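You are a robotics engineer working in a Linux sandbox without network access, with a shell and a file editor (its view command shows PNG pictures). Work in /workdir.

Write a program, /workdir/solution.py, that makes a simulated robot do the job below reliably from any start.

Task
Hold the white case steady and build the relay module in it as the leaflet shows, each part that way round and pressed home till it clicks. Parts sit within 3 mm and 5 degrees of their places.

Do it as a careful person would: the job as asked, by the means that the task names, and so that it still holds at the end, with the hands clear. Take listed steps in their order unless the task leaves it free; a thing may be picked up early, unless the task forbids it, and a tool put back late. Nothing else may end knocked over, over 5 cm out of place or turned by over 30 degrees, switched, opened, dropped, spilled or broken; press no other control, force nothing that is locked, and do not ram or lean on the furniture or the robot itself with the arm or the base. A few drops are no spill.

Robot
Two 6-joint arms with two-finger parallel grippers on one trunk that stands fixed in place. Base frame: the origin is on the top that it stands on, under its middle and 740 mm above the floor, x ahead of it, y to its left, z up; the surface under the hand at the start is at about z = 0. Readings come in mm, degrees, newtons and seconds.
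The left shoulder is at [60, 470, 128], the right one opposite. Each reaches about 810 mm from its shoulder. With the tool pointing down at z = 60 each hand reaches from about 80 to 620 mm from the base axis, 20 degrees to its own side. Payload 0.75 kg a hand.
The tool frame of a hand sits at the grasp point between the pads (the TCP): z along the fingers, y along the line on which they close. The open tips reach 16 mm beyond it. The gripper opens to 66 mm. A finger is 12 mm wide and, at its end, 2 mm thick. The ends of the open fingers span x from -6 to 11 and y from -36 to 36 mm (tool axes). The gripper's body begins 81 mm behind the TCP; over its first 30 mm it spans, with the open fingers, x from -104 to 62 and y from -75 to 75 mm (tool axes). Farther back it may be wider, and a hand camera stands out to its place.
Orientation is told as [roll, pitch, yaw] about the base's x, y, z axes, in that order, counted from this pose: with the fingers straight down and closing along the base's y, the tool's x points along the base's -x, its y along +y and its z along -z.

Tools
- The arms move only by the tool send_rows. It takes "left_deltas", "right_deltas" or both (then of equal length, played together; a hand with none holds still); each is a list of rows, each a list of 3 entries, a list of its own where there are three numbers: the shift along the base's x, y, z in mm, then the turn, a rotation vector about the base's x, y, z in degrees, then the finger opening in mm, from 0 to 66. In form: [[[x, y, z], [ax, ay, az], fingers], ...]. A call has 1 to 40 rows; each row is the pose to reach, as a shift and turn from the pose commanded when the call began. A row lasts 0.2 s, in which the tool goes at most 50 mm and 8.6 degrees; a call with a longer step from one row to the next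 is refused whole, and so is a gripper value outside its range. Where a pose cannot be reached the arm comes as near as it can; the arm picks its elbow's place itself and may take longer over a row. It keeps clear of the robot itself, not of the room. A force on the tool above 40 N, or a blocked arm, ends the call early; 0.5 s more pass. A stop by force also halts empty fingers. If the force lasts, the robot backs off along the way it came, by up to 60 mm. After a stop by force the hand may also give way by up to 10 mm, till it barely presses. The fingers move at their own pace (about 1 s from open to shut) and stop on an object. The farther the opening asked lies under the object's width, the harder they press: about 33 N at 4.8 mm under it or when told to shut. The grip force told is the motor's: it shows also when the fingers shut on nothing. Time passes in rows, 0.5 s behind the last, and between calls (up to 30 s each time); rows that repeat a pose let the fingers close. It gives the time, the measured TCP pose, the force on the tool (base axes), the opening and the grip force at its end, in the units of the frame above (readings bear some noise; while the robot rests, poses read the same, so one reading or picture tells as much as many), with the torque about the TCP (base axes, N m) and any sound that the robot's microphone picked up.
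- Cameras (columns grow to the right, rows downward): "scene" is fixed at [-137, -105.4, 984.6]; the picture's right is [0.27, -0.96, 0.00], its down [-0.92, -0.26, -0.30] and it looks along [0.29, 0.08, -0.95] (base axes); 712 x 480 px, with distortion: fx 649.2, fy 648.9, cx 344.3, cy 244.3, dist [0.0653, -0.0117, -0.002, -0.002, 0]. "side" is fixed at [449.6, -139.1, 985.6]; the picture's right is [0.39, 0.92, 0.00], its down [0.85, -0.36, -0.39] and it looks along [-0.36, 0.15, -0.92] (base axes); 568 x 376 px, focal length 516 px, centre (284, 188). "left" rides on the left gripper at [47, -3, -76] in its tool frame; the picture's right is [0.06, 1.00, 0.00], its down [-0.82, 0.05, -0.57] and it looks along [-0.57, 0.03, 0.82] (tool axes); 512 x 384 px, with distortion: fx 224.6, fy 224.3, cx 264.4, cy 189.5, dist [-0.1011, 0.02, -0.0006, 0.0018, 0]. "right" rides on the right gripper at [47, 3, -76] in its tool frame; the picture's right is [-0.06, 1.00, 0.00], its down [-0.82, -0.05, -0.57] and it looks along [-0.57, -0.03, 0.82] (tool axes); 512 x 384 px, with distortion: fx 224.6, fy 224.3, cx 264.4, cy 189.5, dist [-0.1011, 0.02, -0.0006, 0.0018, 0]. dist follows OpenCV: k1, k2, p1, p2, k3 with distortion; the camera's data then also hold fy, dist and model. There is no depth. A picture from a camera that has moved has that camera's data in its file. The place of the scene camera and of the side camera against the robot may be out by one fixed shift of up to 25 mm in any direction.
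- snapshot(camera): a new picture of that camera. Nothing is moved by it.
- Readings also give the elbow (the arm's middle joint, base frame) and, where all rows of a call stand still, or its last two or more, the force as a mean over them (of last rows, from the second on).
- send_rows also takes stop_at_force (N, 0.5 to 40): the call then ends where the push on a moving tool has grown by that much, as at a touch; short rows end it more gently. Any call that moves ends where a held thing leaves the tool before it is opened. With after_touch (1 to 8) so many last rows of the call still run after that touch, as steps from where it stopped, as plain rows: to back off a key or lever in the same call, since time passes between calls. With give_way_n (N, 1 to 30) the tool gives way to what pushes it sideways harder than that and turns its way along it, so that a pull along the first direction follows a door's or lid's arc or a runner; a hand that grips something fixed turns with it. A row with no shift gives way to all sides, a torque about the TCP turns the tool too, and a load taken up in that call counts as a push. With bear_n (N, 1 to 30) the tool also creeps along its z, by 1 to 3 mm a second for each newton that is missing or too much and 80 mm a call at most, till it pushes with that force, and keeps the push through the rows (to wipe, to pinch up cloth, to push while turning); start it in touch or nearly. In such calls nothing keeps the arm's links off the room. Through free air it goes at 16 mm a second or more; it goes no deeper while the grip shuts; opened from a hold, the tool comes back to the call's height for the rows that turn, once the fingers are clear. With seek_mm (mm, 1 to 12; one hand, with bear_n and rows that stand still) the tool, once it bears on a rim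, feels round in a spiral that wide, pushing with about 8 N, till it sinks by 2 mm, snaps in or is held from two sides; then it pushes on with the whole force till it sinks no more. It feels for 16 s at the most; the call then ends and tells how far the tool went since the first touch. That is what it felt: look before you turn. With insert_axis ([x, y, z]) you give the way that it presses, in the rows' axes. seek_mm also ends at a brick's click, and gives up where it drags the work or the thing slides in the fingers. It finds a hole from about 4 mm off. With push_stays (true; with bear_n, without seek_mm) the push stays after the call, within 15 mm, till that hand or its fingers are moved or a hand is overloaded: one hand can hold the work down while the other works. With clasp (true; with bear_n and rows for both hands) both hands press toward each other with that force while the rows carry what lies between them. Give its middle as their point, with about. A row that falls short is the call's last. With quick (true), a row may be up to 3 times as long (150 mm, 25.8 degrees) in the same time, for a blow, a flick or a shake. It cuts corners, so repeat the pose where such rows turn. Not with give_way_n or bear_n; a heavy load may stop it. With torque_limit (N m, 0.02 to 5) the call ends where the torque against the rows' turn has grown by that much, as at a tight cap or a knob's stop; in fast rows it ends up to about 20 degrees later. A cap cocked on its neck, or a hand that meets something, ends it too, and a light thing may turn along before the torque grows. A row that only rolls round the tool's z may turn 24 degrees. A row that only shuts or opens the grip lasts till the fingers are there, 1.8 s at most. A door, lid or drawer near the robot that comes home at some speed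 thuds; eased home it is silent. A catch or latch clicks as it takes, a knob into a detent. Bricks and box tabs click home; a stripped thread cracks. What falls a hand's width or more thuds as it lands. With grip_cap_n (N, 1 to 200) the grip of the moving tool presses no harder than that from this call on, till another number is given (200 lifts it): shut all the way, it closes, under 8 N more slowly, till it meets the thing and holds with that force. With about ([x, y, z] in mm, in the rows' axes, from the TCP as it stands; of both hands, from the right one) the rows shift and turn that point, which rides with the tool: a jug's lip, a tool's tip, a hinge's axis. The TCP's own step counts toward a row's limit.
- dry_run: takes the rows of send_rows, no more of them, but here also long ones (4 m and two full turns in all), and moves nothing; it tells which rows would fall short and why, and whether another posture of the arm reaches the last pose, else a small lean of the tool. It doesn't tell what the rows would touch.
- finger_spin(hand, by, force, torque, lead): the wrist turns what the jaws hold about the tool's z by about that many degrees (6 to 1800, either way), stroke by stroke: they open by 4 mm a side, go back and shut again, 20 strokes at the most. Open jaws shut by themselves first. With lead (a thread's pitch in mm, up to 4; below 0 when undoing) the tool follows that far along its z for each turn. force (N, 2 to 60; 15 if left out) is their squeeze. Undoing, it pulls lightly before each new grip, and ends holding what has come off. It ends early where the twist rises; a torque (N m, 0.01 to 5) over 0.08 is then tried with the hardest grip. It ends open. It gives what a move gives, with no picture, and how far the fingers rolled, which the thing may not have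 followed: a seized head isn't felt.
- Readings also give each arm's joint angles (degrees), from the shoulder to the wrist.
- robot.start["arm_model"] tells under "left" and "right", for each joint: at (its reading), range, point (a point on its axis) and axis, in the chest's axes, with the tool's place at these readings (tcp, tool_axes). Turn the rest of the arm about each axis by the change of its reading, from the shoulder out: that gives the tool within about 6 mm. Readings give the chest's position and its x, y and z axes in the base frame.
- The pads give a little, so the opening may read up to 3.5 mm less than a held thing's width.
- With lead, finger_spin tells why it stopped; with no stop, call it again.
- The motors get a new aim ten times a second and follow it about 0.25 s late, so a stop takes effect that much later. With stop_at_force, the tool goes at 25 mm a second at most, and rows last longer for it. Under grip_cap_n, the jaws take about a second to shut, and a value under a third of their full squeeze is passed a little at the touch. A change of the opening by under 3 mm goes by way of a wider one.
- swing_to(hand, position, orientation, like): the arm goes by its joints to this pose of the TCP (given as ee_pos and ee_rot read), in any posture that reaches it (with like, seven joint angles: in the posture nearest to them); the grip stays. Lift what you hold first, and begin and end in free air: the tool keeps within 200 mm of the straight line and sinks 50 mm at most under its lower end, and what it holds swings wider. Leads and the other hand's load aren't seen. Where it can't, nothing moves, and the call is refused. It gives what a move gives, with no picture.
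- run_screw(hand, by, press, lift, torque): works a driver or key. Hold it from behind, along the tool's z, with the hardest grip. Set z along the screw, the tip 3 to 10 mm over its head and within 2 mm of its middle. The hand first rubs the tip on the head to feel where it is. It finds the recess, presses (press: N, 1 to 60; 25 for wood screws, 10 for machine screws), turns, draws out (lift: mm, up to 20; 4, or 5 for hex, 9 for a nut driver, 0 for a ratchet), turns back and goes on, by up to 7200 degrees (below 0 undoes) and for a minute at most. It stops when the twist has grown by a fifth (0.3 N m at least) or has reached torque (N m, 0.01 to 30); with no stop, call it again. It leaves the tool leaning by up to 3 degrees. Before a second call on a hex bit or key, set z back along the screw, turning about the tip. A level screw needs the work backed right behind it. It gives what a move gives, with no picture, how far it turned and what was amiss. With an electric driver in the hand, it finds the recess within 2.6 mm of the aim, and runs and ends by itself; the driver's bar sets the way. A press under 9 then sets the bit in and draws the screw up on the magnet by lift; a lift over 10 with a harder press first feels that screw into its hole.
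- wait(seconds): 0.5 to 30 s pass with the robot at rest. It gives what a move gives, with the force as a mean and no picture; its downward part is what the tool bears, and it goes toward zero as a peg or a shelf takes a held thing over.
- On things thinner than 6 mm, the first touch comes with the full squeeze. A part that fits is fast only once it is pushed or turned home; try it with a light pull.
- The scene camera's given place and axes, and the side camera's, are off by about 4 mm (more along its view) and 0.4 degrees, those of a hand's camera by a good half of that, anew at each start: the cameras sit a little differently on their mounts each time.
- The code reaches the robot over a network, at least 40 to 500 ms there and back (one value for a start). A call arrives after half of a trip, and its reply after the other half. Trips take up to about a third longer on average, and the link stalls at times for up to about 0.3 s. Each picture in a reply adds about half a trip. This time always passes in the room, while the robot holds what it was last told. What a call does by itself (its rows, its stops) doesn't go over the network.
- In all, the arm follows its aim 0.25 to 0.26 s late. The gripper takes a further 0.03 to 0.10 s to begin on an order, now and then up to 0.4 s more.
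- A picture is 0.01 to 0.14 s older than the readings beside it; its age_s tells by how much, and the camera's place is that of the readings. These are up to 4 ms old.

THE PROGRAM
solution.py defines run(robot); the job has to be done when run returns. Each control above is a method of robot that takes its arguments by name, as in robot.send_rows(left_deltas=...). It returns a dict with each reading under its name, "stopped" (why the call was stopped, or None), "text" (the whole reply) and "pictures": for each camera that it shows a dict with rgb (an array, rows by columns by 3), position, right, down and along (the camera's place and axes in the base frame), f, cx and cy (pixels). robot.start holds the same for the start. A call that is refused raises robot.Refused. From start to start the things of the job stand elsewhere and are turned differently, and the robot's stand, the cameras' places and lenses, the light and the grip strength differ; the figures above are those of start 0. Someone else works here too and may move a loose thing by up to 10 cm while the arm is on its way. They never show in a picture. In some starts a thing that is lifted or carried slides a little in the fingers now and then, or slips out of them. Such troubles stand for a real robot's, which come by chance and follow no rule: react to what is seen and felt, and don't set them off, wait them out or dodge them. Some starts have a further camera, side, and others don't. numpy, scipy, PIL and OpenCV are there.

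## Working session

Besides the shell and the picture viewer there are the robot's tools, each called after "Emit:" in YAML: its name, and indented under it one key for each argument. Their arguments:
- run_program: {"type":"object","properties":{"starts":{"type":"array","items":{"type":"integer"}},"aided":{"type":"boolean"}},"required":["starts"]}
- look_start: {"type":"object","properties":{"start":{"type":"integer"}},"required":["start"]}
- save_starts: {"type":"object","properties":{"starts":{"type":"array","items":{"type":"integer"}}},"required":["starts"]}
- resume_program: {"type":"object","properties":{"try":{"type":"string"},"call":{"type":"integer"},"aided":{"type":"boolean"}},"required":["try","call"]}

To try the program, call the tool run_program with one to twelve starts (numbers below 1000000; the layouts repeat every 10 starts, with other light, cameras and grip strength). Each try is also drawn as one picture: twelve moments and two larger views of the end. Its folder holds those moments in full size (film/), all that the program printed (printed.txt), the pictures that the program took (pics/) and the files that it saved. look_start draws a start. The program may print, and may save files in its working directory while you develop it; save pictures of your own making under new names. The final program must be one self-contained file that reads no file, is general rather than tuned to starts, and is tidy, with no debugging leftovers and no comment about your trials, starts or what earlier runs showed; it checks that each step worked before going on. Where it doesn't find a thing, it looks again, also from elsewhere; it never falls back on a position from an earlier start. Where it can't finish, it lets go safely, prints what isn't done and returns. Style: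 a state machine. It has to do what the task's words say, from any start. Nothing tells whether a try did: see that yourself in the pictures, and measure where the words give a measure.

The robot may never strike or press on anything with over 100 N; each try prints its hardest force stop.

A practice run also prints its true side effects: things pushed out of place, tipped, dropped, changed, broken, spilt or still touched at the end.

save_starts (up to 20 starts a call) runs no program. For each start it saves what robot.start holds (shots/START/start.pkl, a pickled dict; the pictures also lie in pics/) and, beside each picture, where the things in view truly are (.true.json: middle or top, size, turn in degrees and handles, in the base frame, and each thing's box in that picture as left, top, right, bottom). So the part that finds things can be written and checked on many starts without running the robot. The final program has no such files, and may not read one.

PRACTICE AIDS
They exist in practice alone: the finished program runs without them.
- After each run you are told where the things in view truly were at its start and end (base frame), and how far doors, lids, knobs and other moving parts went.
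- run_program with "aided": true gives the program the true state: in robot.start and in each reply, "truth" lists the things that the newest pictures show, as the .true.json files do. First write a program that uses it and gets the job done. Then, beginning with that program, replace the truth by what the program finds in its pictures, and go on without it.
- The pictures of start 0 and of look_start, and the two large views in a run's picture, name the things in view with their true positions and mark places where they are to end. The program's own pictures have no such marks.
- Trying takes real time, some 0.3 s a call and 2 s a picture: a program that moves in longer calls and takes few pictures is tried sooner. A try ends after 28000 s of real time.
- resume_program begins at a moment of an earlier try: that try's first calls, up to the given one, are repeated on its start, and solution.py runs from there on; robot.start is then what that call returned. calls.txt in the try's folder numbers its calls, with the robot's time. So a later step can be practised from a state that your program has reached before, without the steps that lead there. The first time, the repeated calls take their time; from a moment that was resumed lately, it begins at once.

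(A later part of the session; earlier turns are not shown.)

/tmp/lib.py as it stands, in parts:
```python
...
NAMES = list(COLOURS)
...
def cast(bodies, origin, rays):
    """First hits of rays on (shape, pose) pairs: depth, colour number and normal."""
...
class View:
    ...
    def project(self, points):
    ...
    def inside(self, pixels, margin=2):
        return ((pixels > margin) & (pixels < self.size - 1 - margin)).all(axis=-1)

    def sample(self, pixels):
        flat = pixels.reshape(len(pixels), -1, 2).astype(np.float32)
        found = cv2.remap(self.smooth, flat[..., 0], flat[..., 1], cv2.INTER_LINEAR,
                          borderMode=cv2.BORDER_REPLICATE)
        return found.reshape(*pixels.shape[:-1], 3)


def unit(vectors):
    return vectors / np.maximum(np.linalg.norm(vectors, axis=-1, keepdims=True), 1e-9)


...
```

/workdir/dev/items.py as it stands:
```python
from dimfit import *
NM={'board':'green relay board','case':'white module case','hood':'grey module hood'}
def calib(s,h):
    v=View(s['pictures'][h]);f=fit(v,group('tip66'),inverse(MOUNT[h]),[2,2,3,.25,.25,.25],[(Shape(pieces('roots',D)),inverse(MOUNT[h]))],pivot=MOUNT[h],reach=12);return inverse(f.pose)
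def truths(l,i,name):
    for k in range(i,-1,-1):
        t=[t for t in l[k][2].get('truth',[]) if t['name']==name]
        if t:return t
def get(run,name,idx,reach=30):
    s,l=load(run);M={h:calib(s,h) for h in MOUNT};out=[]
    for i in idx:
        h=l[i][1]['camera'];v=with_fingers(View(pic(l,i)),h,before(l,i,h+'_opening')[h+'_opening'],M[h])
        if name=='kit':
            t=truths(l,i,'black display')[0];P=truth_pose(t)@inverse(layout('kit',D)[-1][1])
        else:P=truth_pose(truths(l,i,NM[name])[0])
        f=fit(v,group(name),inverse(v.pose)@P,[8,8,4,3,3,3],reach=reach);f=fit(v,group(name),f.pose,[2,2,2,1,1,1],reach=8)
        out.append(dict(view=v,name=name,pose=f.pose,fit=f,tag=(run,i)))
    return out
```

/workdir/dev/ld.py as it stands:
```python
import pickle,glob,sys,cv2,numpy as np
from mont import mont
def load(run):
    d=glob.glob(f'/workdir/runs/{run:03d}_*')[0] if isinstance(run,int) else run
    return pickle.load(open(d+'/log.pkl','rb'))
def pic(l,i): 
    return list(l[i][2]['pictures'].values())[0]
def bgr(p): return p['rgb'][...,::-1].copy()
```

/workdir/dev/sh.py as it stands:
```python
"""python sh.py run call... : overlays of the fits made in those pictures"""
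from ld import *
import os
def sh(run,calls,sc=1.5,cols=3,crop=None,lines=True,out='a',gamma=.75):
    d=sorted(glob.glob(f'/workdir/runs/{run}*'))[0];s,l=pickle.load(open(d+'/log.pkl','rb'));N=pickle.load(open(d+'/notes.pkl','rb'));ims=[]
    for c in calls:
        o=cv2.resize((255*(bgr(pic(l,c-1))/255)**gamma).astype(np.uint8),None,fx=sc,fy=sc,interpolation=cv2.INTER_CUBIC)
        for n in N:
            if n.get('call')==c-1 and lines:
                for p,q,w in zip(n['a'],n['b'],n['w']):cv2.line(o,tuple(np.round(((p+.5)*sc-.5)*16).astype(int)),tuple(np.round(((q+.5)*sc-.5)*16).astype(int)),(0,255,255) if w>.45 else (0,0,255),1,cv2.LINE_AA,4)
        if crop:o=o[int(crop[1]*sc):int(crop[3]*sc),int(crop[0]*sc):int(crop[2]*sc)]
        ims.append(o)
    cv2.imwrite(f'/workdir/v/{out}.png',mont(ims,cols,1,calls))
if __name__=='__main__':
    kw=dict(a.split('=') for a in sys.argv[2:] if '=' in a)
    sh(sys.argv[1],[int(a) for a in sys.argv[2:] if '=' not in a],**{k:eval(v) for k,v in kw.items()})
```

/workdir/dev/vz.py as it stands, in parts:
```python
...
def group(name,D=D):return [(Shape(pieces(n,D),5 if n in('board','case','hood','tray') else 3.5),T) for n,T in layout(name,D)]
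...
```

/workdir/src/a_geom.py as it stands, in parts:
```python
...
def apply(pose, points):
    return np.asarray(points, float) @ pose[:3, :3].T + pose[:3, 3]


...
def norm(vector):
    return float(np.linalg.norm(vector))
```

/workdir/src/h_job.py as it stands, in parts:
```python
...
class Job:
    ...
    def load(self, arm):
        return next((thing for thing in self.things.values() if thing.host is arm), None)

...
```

Emit:
run_program:
  starts: [16]
  aided: true

```text
start 16: the program ran to its end; ended at 25 s after 16 calls; force stops 0; side effects: rm case is still touched; picture: runs/012_start16/film.png
truly, at the start (base frame, mm): white module case middle [187.0, 30.0, 7.0], turned -67.0 degrees; green relay board middle [-15.0, 231.0, 28.0], turned -110.0 degrees; orange relay middle [266.0, -163.0, 21.0], turned -88.0 degrees; blue relay middle [269.0, -259.0, 21.0], turned -88.0 degrees; blue relay middle [267.0, -211.0, 21.0], turned -88.0 degrees; orange relay middle [270.0, -307.0, 21.0], turned -88.0 degrees; silver converter module middle [207.0, -205.0, 20.0], turned -88.0 degrees; red radio module middle [206.0, -161.0, 22.0], turned -88.0 degrees; yellow fuse middle [208.0, -243.0, 19.0], turned -88.0 degrees; grey module hood middle [196.0, 259.0, 24.0], turned -121.0 degrees; black display middle [210.0, -303.0, 15.0], turned -88.0 degrees; green terminal plug middle [89.0, -126.0, 7.0], turned -95.0 degrees; green terminal plug middle [42.0, -226.0, 7.0], turned -57.0 degrees; green terminal plug middle [7.0, -300.0, 7.0], turned 81.0 degrees; green terminal plug middle [-43.0, -245.0, 7.0], turned 82.0 degrees; leaflet middle [445.0, -12.0, 133.0], turned -97.0 degrees
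truly, at the end (base frame, mm): white module case middle [186.0, 30.0, 7.0], turned -67.0 degrees; green relay board middle [-15.0, 231.0, 28.0], turned -110.0 degrees; orange relay middle [266.0, -163.0, 21.0], turned -88.0 degrees; blue relay middle [269.0, -259.0, 21.0], turned -88.0 degrees; blue relay middle [267.0, -211.0, 21.0], turned -88.0 degrees; orange relay middle [270.0, -307.0, 21.0], turned -88.0 degrees; silver converter module middle [207.0, -205.0, 20.0], turned -88.0 degrees; red radio module middle [206.0, -161.0, 22.0], turned -88.0 degrees; yellow fuse middle [208.0, -243.0, 19.0], turned -88.0 degrees; grey module hood middle [196.0, 259.0, 24.0], turned -121.0 degrees; black display middle [210.0, -303.0, 15.0], turned -88.0 degrees; green terminal plug middle [89.0, -126.0, 7.0], turned -95.0 degrees; green terminal plug middle [42.0, -226.0, 7.0], turned -57.0 degrees; green terminal plug middle [7.0, -300.0, 7.0], turned 81.0 degrees; green terminal plug middle [-43.0, -245.0, 7.0], turned 82.0 degrees; plate rest middle [-15.0, 231.0, 6.0], turned -110.0 degrees
True [-2.16 -0.77  1.45 -0.    0.05  0.1 ]
True [-0.13 -1.75 -3.56  0.08  0.01 -0.03]
CK 4 rest 4s
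plan board 15.304470287507433
   see 7 case sup 0.91 n 291 [ 0.4 -1.1  0.2 -1.3  0.7 -0.8] tilt 1.5 z 0.2
   see 9 case sup 0.81 n 245 [-0.9  0.3  0.2 -0.5 -0.3  0.2] tilt 1.8 z 0.4
CK 14 held 11s
   see 16 board sup 0.30 n 548 [ -2.8 -11.8   1.5   0.   -1.6   2. ] tilt 1.6 z 13.5
Traceback (most recent call last):
  File "solution.py", line 1231, in get_ready
    job.pick(arm,part,grasp);checkpoint(job,'picked')
    ~~~~~~~~^^^^^^^^^^^^^^^^
  File "solution.py", line 1135, in pick
    self.reach_for(arm, part, grip, grasp)
    ~~~~~~~~~~~~~~^^^^^^^^^^^^^^^^^^^^^^^^
  File "solution.py", line 1104, in reach_for
    self.track(self.look(arm), root, FAR)
    ~~~~~~~~~~^^^^^^^^^^^^^^^^^^^^^^^^^^^
  File "solution.py", line 1044, in track
    raise Trouble(f'the {thing.name} is not where it was')
<run_path>.Trouble: the board is not where it was
```

```bash
cd /workdir/dev; python sh.py 012 7 9 16 sc=1.2
```

```text
(no output)
```

View /workdir/v/a.png

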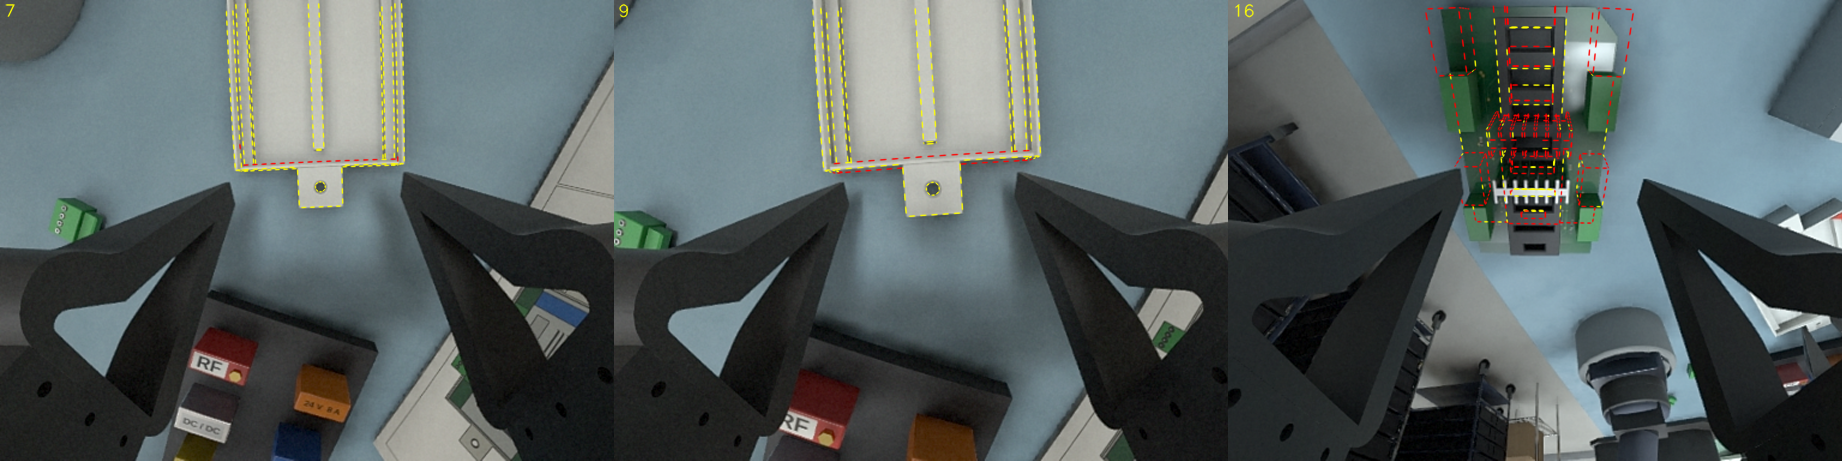

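```bash
cd /workdir/dev; cat > t.py <<'E'
from items import *
import collections
def table_colour(rgb):
    p=rgb[::4,::4].reshape(-1,3)+8;c=np.log(p[:,:2]/p[:,2:]);m=(c[:,0]<-.14)&(c[:,0]>-.75)&(c[:,1]<-.02)&(c[:,1]>-.35)&(p[:,2]>70)&(c[:,0]<c[:,1]-.05)
    return np.median(p[m],0)-8,m.mean()
for st in range(0,20,2):
    S=pickle.load(open(f'/workdir/shots/{st}/start.pkl','rb'))
    print(st,[(k[:2],*table_colour(p['rgb'].astype(float))[0].astype(int).tolist()) for k,p in S['pictures'].items()])
it=get(4,'board',[2,4,6,8,10,12])+get(8,'board',[37,39,48,50])+get(4,'case',[24,26,28,30])+get(8,'case',[11,13,29])+get(4,'hood',[15,17,19,21])+get(8,'hood',[53])+get(4,'kit',[35,37,39,41,43])+get(8,'kit',[60,66,72,78,84,86])
A=collections.defaultdict(list)
for t in it:
    v=t['view'];tc=table_colour(v.rgb)[0];G=group(t['name']);B=[(s,t['pose']@T) for s,T in G]
    g=np.stack(np.meshgrid(np.arange(-115,115,1.5),np.arange(-65,65,1.5),[8]),-1).reshape(-1,3);r=unit(apply(t['pose'],g))
    d,c,n=cast(B+v.fingers,np.zeros(3),r);px=v.project(r*100);ok=v.inside(px);col=v.sample(px[None,:30000])[0]*(np.array([122,154,178])/tc)
    top=np.abs(n@t['pose'][:3,2])>.7
    for k in np.unique(c):
        for tp in(0,1):
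            m=ok&(c==k)&(top==tp)
            if m.sum()>5:A[NAMES[k],tp].append(col[m][::max(1,m.sum()//200)])
for (k,tp),a in sorted(A.items()):
    a=np.concatenate(a);L=np.log(a+15);b=L.mean(1);h=L-b[:,None];md=np.median(a,0)
    print(f'{k:8}{tp}',md.astype(int),'bright',(np.percentile(b,[10,90])-np.median(b)).round(2),'hue',np.percentile(np.linalg.norm(h-np.median(h,0),axis=1),[50,85]).round(2))
E
python t.py
```

```text
0 [('sc', 110, 135, 150), ('ri', 122, 150, 162), ('le', 128, 156, 171), ('si', 109, 135, 150)]
2 [('sc', 107, 135, 148), ('ri', 112, 140, 151), ('le', 96, 116, 126), ('si', 104, 131, 144)]
4 [('sc', 109, 125, 129), ('ri', 103, 129, 143), ('le', 86, 103, 114), ('si', 101, 124, 137)]
6 [('sc', 95, 123, 143), ('ri', 117, 137, 149), ('le', 100, 120, 132), ('si', 110, 130, 140)]
8 [('sc', 101, 119, 125), ('ri', 117, 134, 139), ('le', 96, 116, 121), ('si', 114, 135, 142)]
10 [('sc', 104, 124, 131), ('ri', 102, 122, 128), ('le', 109, 131, 139), ('si', 117, 141, 146)]
12 [('sc', 103, 125, 137), ('ri', 108, 127, 134), ('le', 92, 122, 138), ('si', 111, 132, 138)]
14 [('sc', 96, 113, 123), ('ri', 101, 122, 139), ('le', 86, 103, 112), ('si', 68, 84, 94)]
16 [('sc', 90, 111, 121), ('ri', 83, 101, 108), ('le', 85, 114, 128), ('si', 96, 121, 133)]
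18 [('sc', 105, 129, 144), ('ri', 107, 126, 137), ('le', 81, 107, 124), ('si', 87, 108, 122)]
band    0 [125 156 204] bright [-0.1   0.12] hue [0.06 0.09]
band    1 [ 44  75 135] bright [-0.16  0.36] hue [0.04 0.12]
black   0 [21 25 29] bright [-0.32  0.36] hue [0.07 0.11]
black   1 [65 69 73] bright [-0.4   0.29] hue [0.02 0.05]
blue    0 [14 37 78] bright [-0.24  0.41] hue [0.1  0.24]
blue    1 [ 50  85 160] bright [-0.29  0.17] hue [0.07 0.16]
finger  0 [29 32 35] bright [-0.35  0.34] hue [0.04 0.08]
finger  1 [39 48 54] bright [-0.09  0.48] hue [0.06 0.15]
fins    0 [49 59 57] bright [-1.09  0.73] hue [0.1  0.17]
fins    1 [178 185 192] bright [-0.48  0.33] hue [0.02 0.04]
gold    1 [153 118  63] bright [-0.61  0.84] hue [0.13 0.38]
header  0 [13 40 20] bright [-0.34  0.54] hue [0.08 0.15]
header  1 [ 56 103  66] bright [-0.31  0.4 ] hue [0.05 0.11]
hole    1 [53 56 57] bright [-0.59  0.66] hue [0.01 0.03]
hood    0 [81 88 94] bright [-0.39  0.4 ] hue [0.03 0.06]
hood    1 [167 176 187] bright [-0.29  0.24] hue [0.01 0.02]
ink     1 [68 71 76] bright [-0.33  0.36] hue [0.01 0.02]
key     0 [105  55  54] bright [-0.11  0.32] hue [0.11 0.27]
key     1 [175  74  66] bright [-0.67  0.14] hue [0.09 0.18]
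label   0 [251 224 231] bright [-0.33  0.03] hue [0.02 0.1 ]
label   1 [184 185 194] bright [-0.28  0.29] hue [0.01 0.03]
orange  0 [85 43 12] bright [-0.27  0.33] hue [0.17 0.37]
orange  1 [182  97  38] bright [-0.35  0.26] hue [0.16 0.34]
pcb     0 [20 42 34] bright [-0.33  0.27] hue [0.04 0.07]
pcb     1 [41 75 56] bright [-0.65  0.52] hue [0.11 0.22]
red     0 [77 17 17] bright [-0.2   0.38] hue [0.08 0.33]
red     1 [159  80  70] bright [-0.41  0.43] hue [0.19 0.32]
screen  1 [134 156 138] bright [-0.27  0.19] hue [0.02 0.03]
silver  0 [38 39 41] bright [-0.19  0.58] hue [0.04 0.14]
silver  1 [153 153 160] bright [-0.49  0.35] hue [0.02 0.03]
socket  0 [13 15 15] bright [-0.45  0.58] hue [0.03 0.09]
socket  1 [45 48 51] bright [-0.52  0.36] hue [0.02 0.05]
table   0 [112 140 162] bright [-0.47  0.21] hue [0.01 0.03]
tray    0 [25 32 38] bright [-0.18  0.29] hue [0.03 0.06]
tray    1 [50 52 57] bright [-0.3   0.27] hue [0.02 0.05]
white   0 [118 123 124] bright [-0.38  0.41] hue [0.01 0.03]
white   1 [180 190 196] bright [-0.33  0.3 ] hue [0.01 0.02]
yellow  0 [91 78 13] bright [-0.31  0.31] hue [0.15 0.38]
yellow  1 [185 164  49] bright [-0.47  0.28] hue [0.16 0.31]
```

```bash
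cd /workdir; ls; ls src dev; wc -l src/* dev/*.py
```

```text
dev
pics
runs
shots
solution.py
src
start0
v
dev:
c_models.py
dimfit.py
dims.json
dims.py
e1.py
e2.py
e3.py
e_arm_old.py
exp_head.py
fit_fingers.py
items.py
jl.py
kin0.py
ld.py
lib0.py
mkexp.sh
models.py
mont.py
plan_test.py
plot.py
sh.py
t.py
vz.py

src:
a_geom.py
b_solid.py
d_view.py
e_kin.py
f_arm.py
g_things.py
h_job.py
   75 src/a_geom.py
  107 src/b_solid.py
  194 src/d_view.py
  195 src/e_kin.py
  162 src/f_arm.py
  132 src/g_things.py
  221 src/h_job.py
    3 dev/c_models.py
   48 dev/dimfit.py
   18 dev/dims.py
   50 dev/e1.py
   12 dev/e2.py
   27 dev/e3.py
  180 dev/e_arm_old.py
   47 dev/exp_head.py
   13 dev/fit_fingers.py
   18 dev/items.py
   16 dev/jl.py
   29 dev/kin0.py
    8 dev/ld.py
   22 dev/lib0.py
   59 dev/models.py
   15 dev/mont.py
   20 dev/plan_test.py
   13 dev/plot.py
   16 dev/sh.py
   22 dev/t.py
   20 dev/vz.py
 1742 total
```

```bash
cd /workdir; cat src/a_geom.py src/b_solid.py
```

```text
import itertools
from dataclasses import dataclass

import cv2
import numpy as np
from scipy.spatial import ConvexHull
from scipy.spatial.transform import Rotation

# ----------------------------------------------------------------------------
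# Poses: 4 x 4 matrices in mm; angles in degrees.
# ----------------------------------------------------------------------------


def shift(x=0.0, y=0.0, z=0.0):
    pose = np.eye(4)
    pose[:3, 3] = x, y, z
    return pose


def turn(x=0.0, y=0.0, z=0.0):
    pose = np.eye(4)
    pose[:3, :3] = cv2.Rodrigues(np.radians([float(x), float(y), float(z)]))[0]
    return pose


def inverse(pose):
    back = np.eye(4)
    back[:3, :3] = pose[:3, :3].T
    back[:3, 3] = -pose[:3, :3].T @ pose[:3, 3]
    return back


def apply(pose, points):
    return np.asarray(points, float) @ pose[:3, :3].T + pose[:3, 3]


def from_twist(twist):
    """The pose of a shift and a rotation vector, given as six numbers."""
    return shift(*twist[:3]) @ turn(*twist[3:])


def to_twist(pose):
    return np.r_[pose[:3, 3], Rotation.from_matrix(pose[:3, :3]).as_rotvec(degrees=True)]


def step_between(start, end):
    """Shift and turn from one pose to another, in the axes they are given in."""
    angles = Rotation.from_matrix(end[:3, :3] @ start[:3, :3].T).as_rotvec(degrees=True)
    return np.r_[end[:3, 3] - start[:3, 3], angles]


def stepped(pose, step):
    return shift(*(pose[:3, 3] + step[:3])) @ turn(*step[3:]) @ shift(*-pose[:3, 3]) @ pose


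def yaw_of(pose):
    return np.degrees(np.arctan2(pose[1, 0], pose[0, 0]))


def tilt_of(pose):
    return np.degrees(np.arccos(np.clip(pose[2, 2], -1, 1)))


def wrapped(angle):
    return (angle + 180) % 360 - 180


def upright(x, y, z, yaw):
    return shift(x, y, z) @ turn(z=yaw)


def norm(vector):
    return float(np.linalg.norm(vector))


# ----------------------------------------------------------------------------
# Solid models: convex pieces with a colour each, which rays can be cast at.
# ----------------------------------------------------------------------------

COLOURS = {
    'table': (122, 154, 178), 'white': (228, 228, 226), 'key': (222, 70, 56),
    'pcb': (44, 106, 62), 'header': (74, 160, 80), 'socket': (60, 58, 62),
    'hole': (30, 30, 32), 'fins': (215, 215, 220), 'hood': (184, 186, 192),
    'band': (44, 96, 186), 'ink': (55, 55, 58), 'tray': (62, 61, 66),
    'orange': (226, 122, 38), 'blue': (44, 86, 180), 'silver': (175, 176, 182),
    'red': (170, 40, 36), 'yellow': (216, 184, 40), 'label': (225, 225, 228),
    'gold': (200, 160, 70), 'black': (48, 47, 52), 'screen': (150, 178, 145),
    'plug': (74, 165, 84), 'screw': (150, 150, 150), 'finger': (30, 31, 33),
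}
NAMES = list(COLOURS)
PALETTE = np.array([COLOURS[name] for name in NAMES], np.float32)
SIDE_SHADE = 0.62
MAX_PLANES = 12


def prism(outline, z0, z1, colour):
    """A convex, counter-clockwise outline raised from z0 to z1."""
    outline = np.array(outline, float)
    after = np.roll(outline, -1, axis=0)
    normals = (after - outline)[:, ::-1] * [1, -1]
    normals /= np.linalg.norm(normals, axis=1, keepdims=True)
    planes = [[0, 0, 1, z1], [0, 0, -1, -z0]]
    planes += [[n[0], n[1], 0, n @ p] for n, p in zip(normals, outline)]
    edges = [[[*p, z1], [*q, z1]] for p, q in zip(outline, after)]
    if z1 - z0 > 0.5:
        edges += [[[*p, z0], [*q, z0]] for p, q in zip(outline, after)]
        edges += [[[*p, z0], [*p, z1]] for p in outline]
    return np.array(planes, float), np.array(edges, float), colour


def box(x0, x1, y0, y1, z0, z1, colour):
    (x0, x1), (y0, y1) = sorted((x0, x1)), sorted((y0, y1))
    return prism([(x0, y0), (x1, y0), (x1, y1), (x0, y1)], z0, z1, colour)


def patch(x0, x1, y0, y1, z, colour):
    return box(x0, x1, y0, y1, z, z + 0.05, colour)


def dot(x, y, radius, z, colour):
    angles = np.radians(np.arange(8) * 45 + 22.5)
    return prism(np.c_[x + radius * np.cos(angles), y + radius * np.sin(angles)], z, z + 0.05, colour)


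def loft(first, second, colour):
    """The convex body between two rings of as many corners."""
    first, second = np.array(first, float), np.array(second, float)
    planes = np.unique((ConvexHull(np.r_[first, second]).equations * [1, 1, 1, -1]).round(5), axis=0)
    edges = np.stack([np.r_[first, second, first],
                      np.r_[np.roll(first, 1, axis=0), np.roll(second, 1, axis=0), second]], axis=1)
    return planes, edges, colour


class Shape:
    """Convex pieces, with their edges cut into short lengths."""

    def __init__(self, pieces, spacing=5.0):
        self.planes = np.zeros((len(pieces), MAX_PLANES, 4), np.float32)
        self.planes[:, :, 3] = 1
        for k, (planes, _, _) in enumerate(pieces):
            self.planes[k, :len(planes)] = planes
        self.colours = np.array([NAMES.index(colour) for _, _, colour in pieces])
        self.edges = np.concatenate([edges for _, edges, _ in pieces])
        spans = self.edges[:, 1] - self.edges[:, 0]
        counts = np.maximum(1, np.round(np.linalg.norm(spans, axis=1) / spacing)).astype(int)
        self.edge_of = np.repeat(np.arange(len(counts)), counts)
        self.along = np.concatenate([(np.arange(n) + 0.5) / n for n in counts])
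        self.points = self.edges[self.edge_of, 0] + spans[self.edge_of] * self.along[:, None]
        self.halves = (spans / counts[:, None] / 2)[self.edge_of]
        corners = self.edges.reshape(-1, 3)
        self.low, self.high = corners.min(axis=0), corners.max(axis=0)
        self.middle = (self.low + self.high) / 2


def cast(bodies, origin, rays):
    """First hits of rays on (shape, pose) pairs: depth, colour number and normal."""
    depth = np.full(len(rays), np.inf, np.float32)
    colour = np.full(len(rays), NAMES.index('table'))
    normal = np.zeros((len(rays), 3), np.float32)
    for shape, pose in bodies:
        start = apply(inverse(pose), origin).astype(np.float32)
        local = (rays @ pose[:3, :3]).astype(np.float32) + np.float32(1e-9)
        low, high = (shape.low - 0.1 - start) / local, (shape.high + 0.1 - start) / local
        near = np.flatnonzero(np.minimum(low, high).max(axis=1) < np.maximum(low, high).min(axis=1))
        if not len(near):
            continue
        planes = shape.planes.transpose(1, 0, 2)
        slope = planes[:, :, :3] @ local[near].T + np.float32(1e-12)
        reach = (planes[:, :, 3] - planes[:, :, :3] @ start)[:, :, None] / slope
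        entries = np.where(slope < 0, reach, -np.inf)
        enter, leave = entries.max(axis=0), np.where(slope > 0, reach, np.inf).min(axis=0)
        enter = np.where((enter < leave) & (enter > 0), enter, np.inf)
        piece, index = enter.argmin(axis=0), np.arange(len(near))
        closer = enter[piece, index] < depth[near]
        piece, index = piece[closer], index[closer]
        face = entries[:, piece, index].argmax(axis=0)
        depth[near[index]] = enter[piece, index]
        colour[near[index]] = shape.colours[piece]
        normal[near[index]] = shape.planes[piece, face, :3] @ pose[:3, :3].T
    return depth, colour, normal
```

```bash
cd /workdir; cat src/d_view.py
```

```text
# ----------------------------------------------------------------------------
# Seeing: fitting a model's edges to a picture gives its pose in the camera.
# ----------------------------------------------------------------------------


class View:
    """One picture with its lens. All model poses in it are in the camera's frame."""

    def __init__(self, picture):
        self.rgb = np.asarray(picture['rgb'], np.float32)
        self.smooth = cv2.GaussianBlur(self.rgb, (0, 0), 0.7)
        self.size = np.array(self.rgb.shape[1::-1])
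        self.focal = np.array([picture['f'], picture.get('fy', picture['f'])])
        self.centre = np.array([picture['cx'], picture['cy']]) - PIXEL_ORIGIN
        self.dist = np.array(picture.get('dist', np.zeros(5)), float)
        axes = np.array([picture['right'], picture['down'], picture['along']], float).T
        self.pose = shift(*picture['position'])
        self.pose[:3, :3] = Rotation.from_matrix(axes).as_matrix()
        self.fingers = []

    def project(self, points):
        depth = np.maximum(points[..., 2], 1.0)
        x, y = points[..., 0] / depth, points[..., 1] / depth
        k1, k2, p1, p2, k3 = self.dist[:5]
        r2 = np.minimum(x * x + y * y, 4.0)
        gain = 1 + r2 * (k1 + r2 * (k2 + r2 * k3))
        u = x * gain + 2 * p1 * x * y + p2 * (r2 + 2 * x * x)
        v = y * gain + 2 * p2 * x * y + p1 * (r2 + 2 * y * y)
        return np.stack([u, v], axis=-1) * self.focal + self.centre

    def inside(self, pixels, margin=2):
        return ((pixels > margin) & (pixels < self.size - 1 - margin)).all(axis=-1)

    def sample(self, pixels):
        flat = pixels.reshape(len(pixels), -1, 2).astype(np.float32)
        found = cv2.remap(self.smooth, flat[..., 0], flat[..., 1], cv2.INTER_LINEAR,
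                          borderMode=cv2.BORDER_REPLICATE)
        return found.reshape(*pixels.shape[:-1], 3)


def unit(vectors):
    return vectors / np.maximum(np.linalg.norm(vectors, axis=-1, keepdims=True), 1e-9)


class Edges:
    """The lengths of edge that a group of bodies should show, and the contrast across each."""

    def __init__(self, view, group, pose, others, up):
        bodies = [(shape, pose @ place) for shape, place in group] + list(others)
        points = np.concatenate([apply(place, shape.points) for shape, place in group])
        halves = np.concatenate([shape.halves @ place[:3, :3].T for shape, place in group])
        seen, half = apply(pose, points), halves @ pose[:3, :3].T
        span = view.project(seen + half) - view.project(seen - half)
        keep = np.flatnonzero(view.inside(view.project(seen), 4) & (seen[:, 2] > 20)
                              & (np.linalg.norm(span, axis=1) > 1.5))
        distance = np.linalg.norm(seen[keep], axis=1)
        keep = keep[cast(bodies + view.fingers, np.zeros(3), unit(seen[keep]))[0] > distance - 0.6]
        rays, across = unit(seen[keep]), unit(np.cross(seen[keep], half[keep]))
        rays = np.r_[rays + across * 1.3 / view.focal[0], rays - across * 1.3 / view.focal[0]]
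        depth, colour, normal = cast(bodies + view.fingers, np.zeros(3), rays)
        level = np.where(normal.any(axis=1), np.abs(normal @ up), 1.0)
        shade = np.log(PALETTE[colour] * (SIDE_SHADE + (1 - SIDE_SHADE) * level)[:, None] + 15)
        n = len(keep)
        contrast = shade[:n] - shade[n:]
        same = colour[:n] == colour[n:]
        height = (rays * normal).sum(axis=1) * np.minimum(depth, 1e4)
        flat = same & ((normal[:n] * normal[n:]).sum(axis=1) > 0.9) & (np.abs(height[:n] - height[n:]) < 2)
        own = NAMES.index('finger') in group[0][0].colours
        at_finger = (colour[:n] == NAMES.index('finger')) | (colour[n:] == NAMES.index('finger'))
        good = ~flat & (~same if own else ~at_finger)
        self.index = keep[good]
        self.points, self.halves = points[self.index], halves[self.index]
        self.across = across[good] @ pose[:3, :3]
        self.contrast, self.same = contrast[good], same[good]
        self.colours = np.c_[colour[:n], colour[n:]][good]
        self.length = np.linalg.norm(span[self.index], axis=1)

    def measure(self, view, pose, reach):
        """Samples the picture across each length: how much each offset looks like that edge."""
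        seen, half = apply(pose, self.points), self.halves @ pose[:3, :3].T
        self.pixels = view.project(seen)
        span = (view.project(seen + half) - view.project(seen - half)) / 2
        self.normals = unit(span)[:, ::-1] * [1, -1]
        towards = view.project(seen + 0.1 * self.across @ pose[:3, :3].T) - self.pixels
        self.normals *= np.sign((towards * self.normals).sum(axis=1))[:, None]
        offsets, taps = np.arange(-reach - 2, reach + 3), np.linspace(-0.75, 0.75, 5)
        grid = (self.pixels[:, None, None] + self.normals[:, None, None] * offsets[:, None, None]
                + span[:, None, None] * taps[:, None])
        profile = view.sample(grid).mean(axis=2)
        rise = profile[:, 2:] - profile[:, :-2]
        relative = rise / ((profile[:, 2:] + profile[:, :-2]) / 2 + 25)
        brightness = self.contrast.mean(axis=1)
        hue = self.contrast - brightness[:, None]
        sure = np.where(self.same, 0.0, np.clip(np.abs(brightness) / 0.5, 0, 1))
        light = relative.mean(axis=2) * np.where(brightness < 0, -1, 1)[:, None]
        wrong_way = np.where(self.same, 0.7, 0.6 - 1.1 * sure)[:, None]
        tint = (relative * unit(hue)[:, None]).sum(axis=2)
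        tinted = np.clip(np.linalg.norm(hue, axis=1) / 0.3, 0, 1)[:, None]
        response = (np.where(light > 0, light, -light * wrong_way) * (1 - 0.6 * tinted * (1 - sure[:, None]))
                    + 1.5 * tinted * tint)
        peak = (response[:, 1:-1] > response[:, :-2]) & (response[:, 1:-1] >= response[:, 2:])
        self.strength = np.clip((response[:, 1:-1] - 0.02) / 0.12, 0, 1)
        self.strength *= view.inside(grid[:, 2:-2, 2], 1)
        rival = cv2.dilate(response.astype(np.float32), np.ones((1, 9), np.uint8))[:, 1:-1]
        self.peaks = self.strength * peak * np.clip(response[:, 1:-1] / np.maximum(rival, 1e-6), 0, 1)
        steep = np.linalg.norm(rise, axis=2)
        self.spots = offsets[2:-2] + summit(response)
        near = np.abs(summit(steep, 1.5))
        self.spots = np.where(near < 1.3, offsets[2:-2] + summit(steep, 1.5), self.spots)
        self.reach = reach

    def offsets(self, view, pose):
        return ((view.project(apply(pose, self.points)) - self.pixels) * self.normals).sum(axis=1)

    def slopes(self, view, pose, pivot):
        """Change of each offset with a twist of the group about a frame of its own."""
        base = self.offsets(view, pose)
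        nudged = [pose @ pivot @ from_twist(0.01 * axis) @ inverse(pivot) for axis in np.eye(6)]
        return base, np.stack([self.offsets(view, p) - base for p in nudged], axis=1) / 0.01

    def match(self, offsets, blur):
        """For each length, the residual to the edges found near it, and a weight."""
        gaps = self.spots - offsets[:, None]
        odds = self.peaks * np.exp(-0.5 * (gaps / blur) ** 2)
        total = odds.sum(axis=1)
        return (odds * gaps).sum(axis=1) / (total + 1e-9), total / (total + 0.25)


def summit(values, limit=0.5):
    """Sub-sample place of the top of a parabola through each three neighbours."""
    bend = 2 * values[:, 1:-1] - values[:, :-2] - values[:, 2:]
    place = 0.5 * (values[:, 2:] - values[:, :-2]) / np.maximum(bend, 1e-6)
    return np.where(bend > 0, np.clip(place, -limit, limit), limit)


class Fit:
    def __init__(self, pose, support=0.0, count=0, spread=None, edges=None):
        self.pose, self.support, self.count, self.edges = pose, support, count, edges
        self.spread = np.full(6, np.inf) if spread is None else spread


def fit(view, group, guess, doubt, others=(), pivot=None, up=None, reach=10):
    """Refines the pose of a rigid group of bodies in the camera's frame.

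    doubt: how far off the guess may be (mm and degrees, in the pivot's axes).
    """
    pivot = shift(*group[0][0].middle) if pivot is None else pivot
    up = guess[:3, 2] if up is None else up
    doubt, twist = np.array(doubt, float), np.zeros(6)

    def posed(values):
        return guess @ pivot @ from_twist(values) @ inverse(pivot)

    rounds = ((reach, (2.5, 1.8, 1.4)), (5, (1.4, 1.1, 0.9)), (3, (0.9, 0.8, 0.8)))
    for number, (span, blurs) in enumerate(rounds):
        if number < 2:
            edges = Edges(view, group, posed(twist), others, up)
            if len(edges.points) < 8:
                return Fit(guess)
            worth = np.clip(edges.length / 8, 0.3, 1) * np.where(edges.same, 0.5, 1)
        edges.measure(view, posed(twist), span)
        if number == 0 and reach > 4:
            twist = best_start(edges, edges.slopes(view, guess, pivot)[1], doubt, worth)
        for blur in blurs:
            offsets, slopes = edges.slopes(view, posed(twist), pivot)
            residual, weight = edges.match(offsets, blur)
            weighted = slopes.T * (weight * worth / EDGE_NOISE ** 2)
            information = weighted @ slopes + np.diag(doubt ** -2.0)
            twist = twist + np.linalg.solve(information, weighted @ residual - twist / doubt ** 2)
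    edges.residual, edges.weight = edges.match(edges.offsets(view, posed(twist)), 0.8)
    support = float((edges.weight * worth).sum() / worth.sum() / 0.8)
    spread = np.sqrt(np.diag(np.linalg.inv(information)))
    return Fit(posed(twist), support, len(worth), spread, edges)


def best_start(edges, slopes, doubt, worth):
    """The twist that lays most edges on the picture's, by sampling ever nearer the best ones."""
    random = np.random.default_rng(0)
    rows = np.arange(len(worth))[:, None]
    field = np.pad(edges.peaks, ((0, 0), (1, 1))).astype(np.float32)
    best, scale = np.zeros((1, 6)), 1.0
    for count, width in ((2500, 1.6), (900, 1.3), (500, 1.0)):
        trials = np.r_[best, best[random.integers(len(best), size=count)]
                       + random.normal(size=(count, 6)) * doubt * scale]
        soft = np.minimum(cv2.GaussianBlur(field, (9, 1), width) * 2.5 * width, 1) * worth[:, None]
        soft[:, [0, -1]] = 0
        columns = np.clip(np.rint(slopes @ trials.T).astype(int) + edges.reach + 1, 0, field.shape[1] - 1)
        score = soft[rows, columns].sum(axis=0) / worth.sum() - 0.004 * ((trials / doubt) ** 2).sum(axis=1)
        best, scale = trials[np.argsort(-score)[:12]], scale * 0.35
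    return best[0]


PIXEL_ORIGIN = 0.0
EDGE_NOISE = 1.0
```

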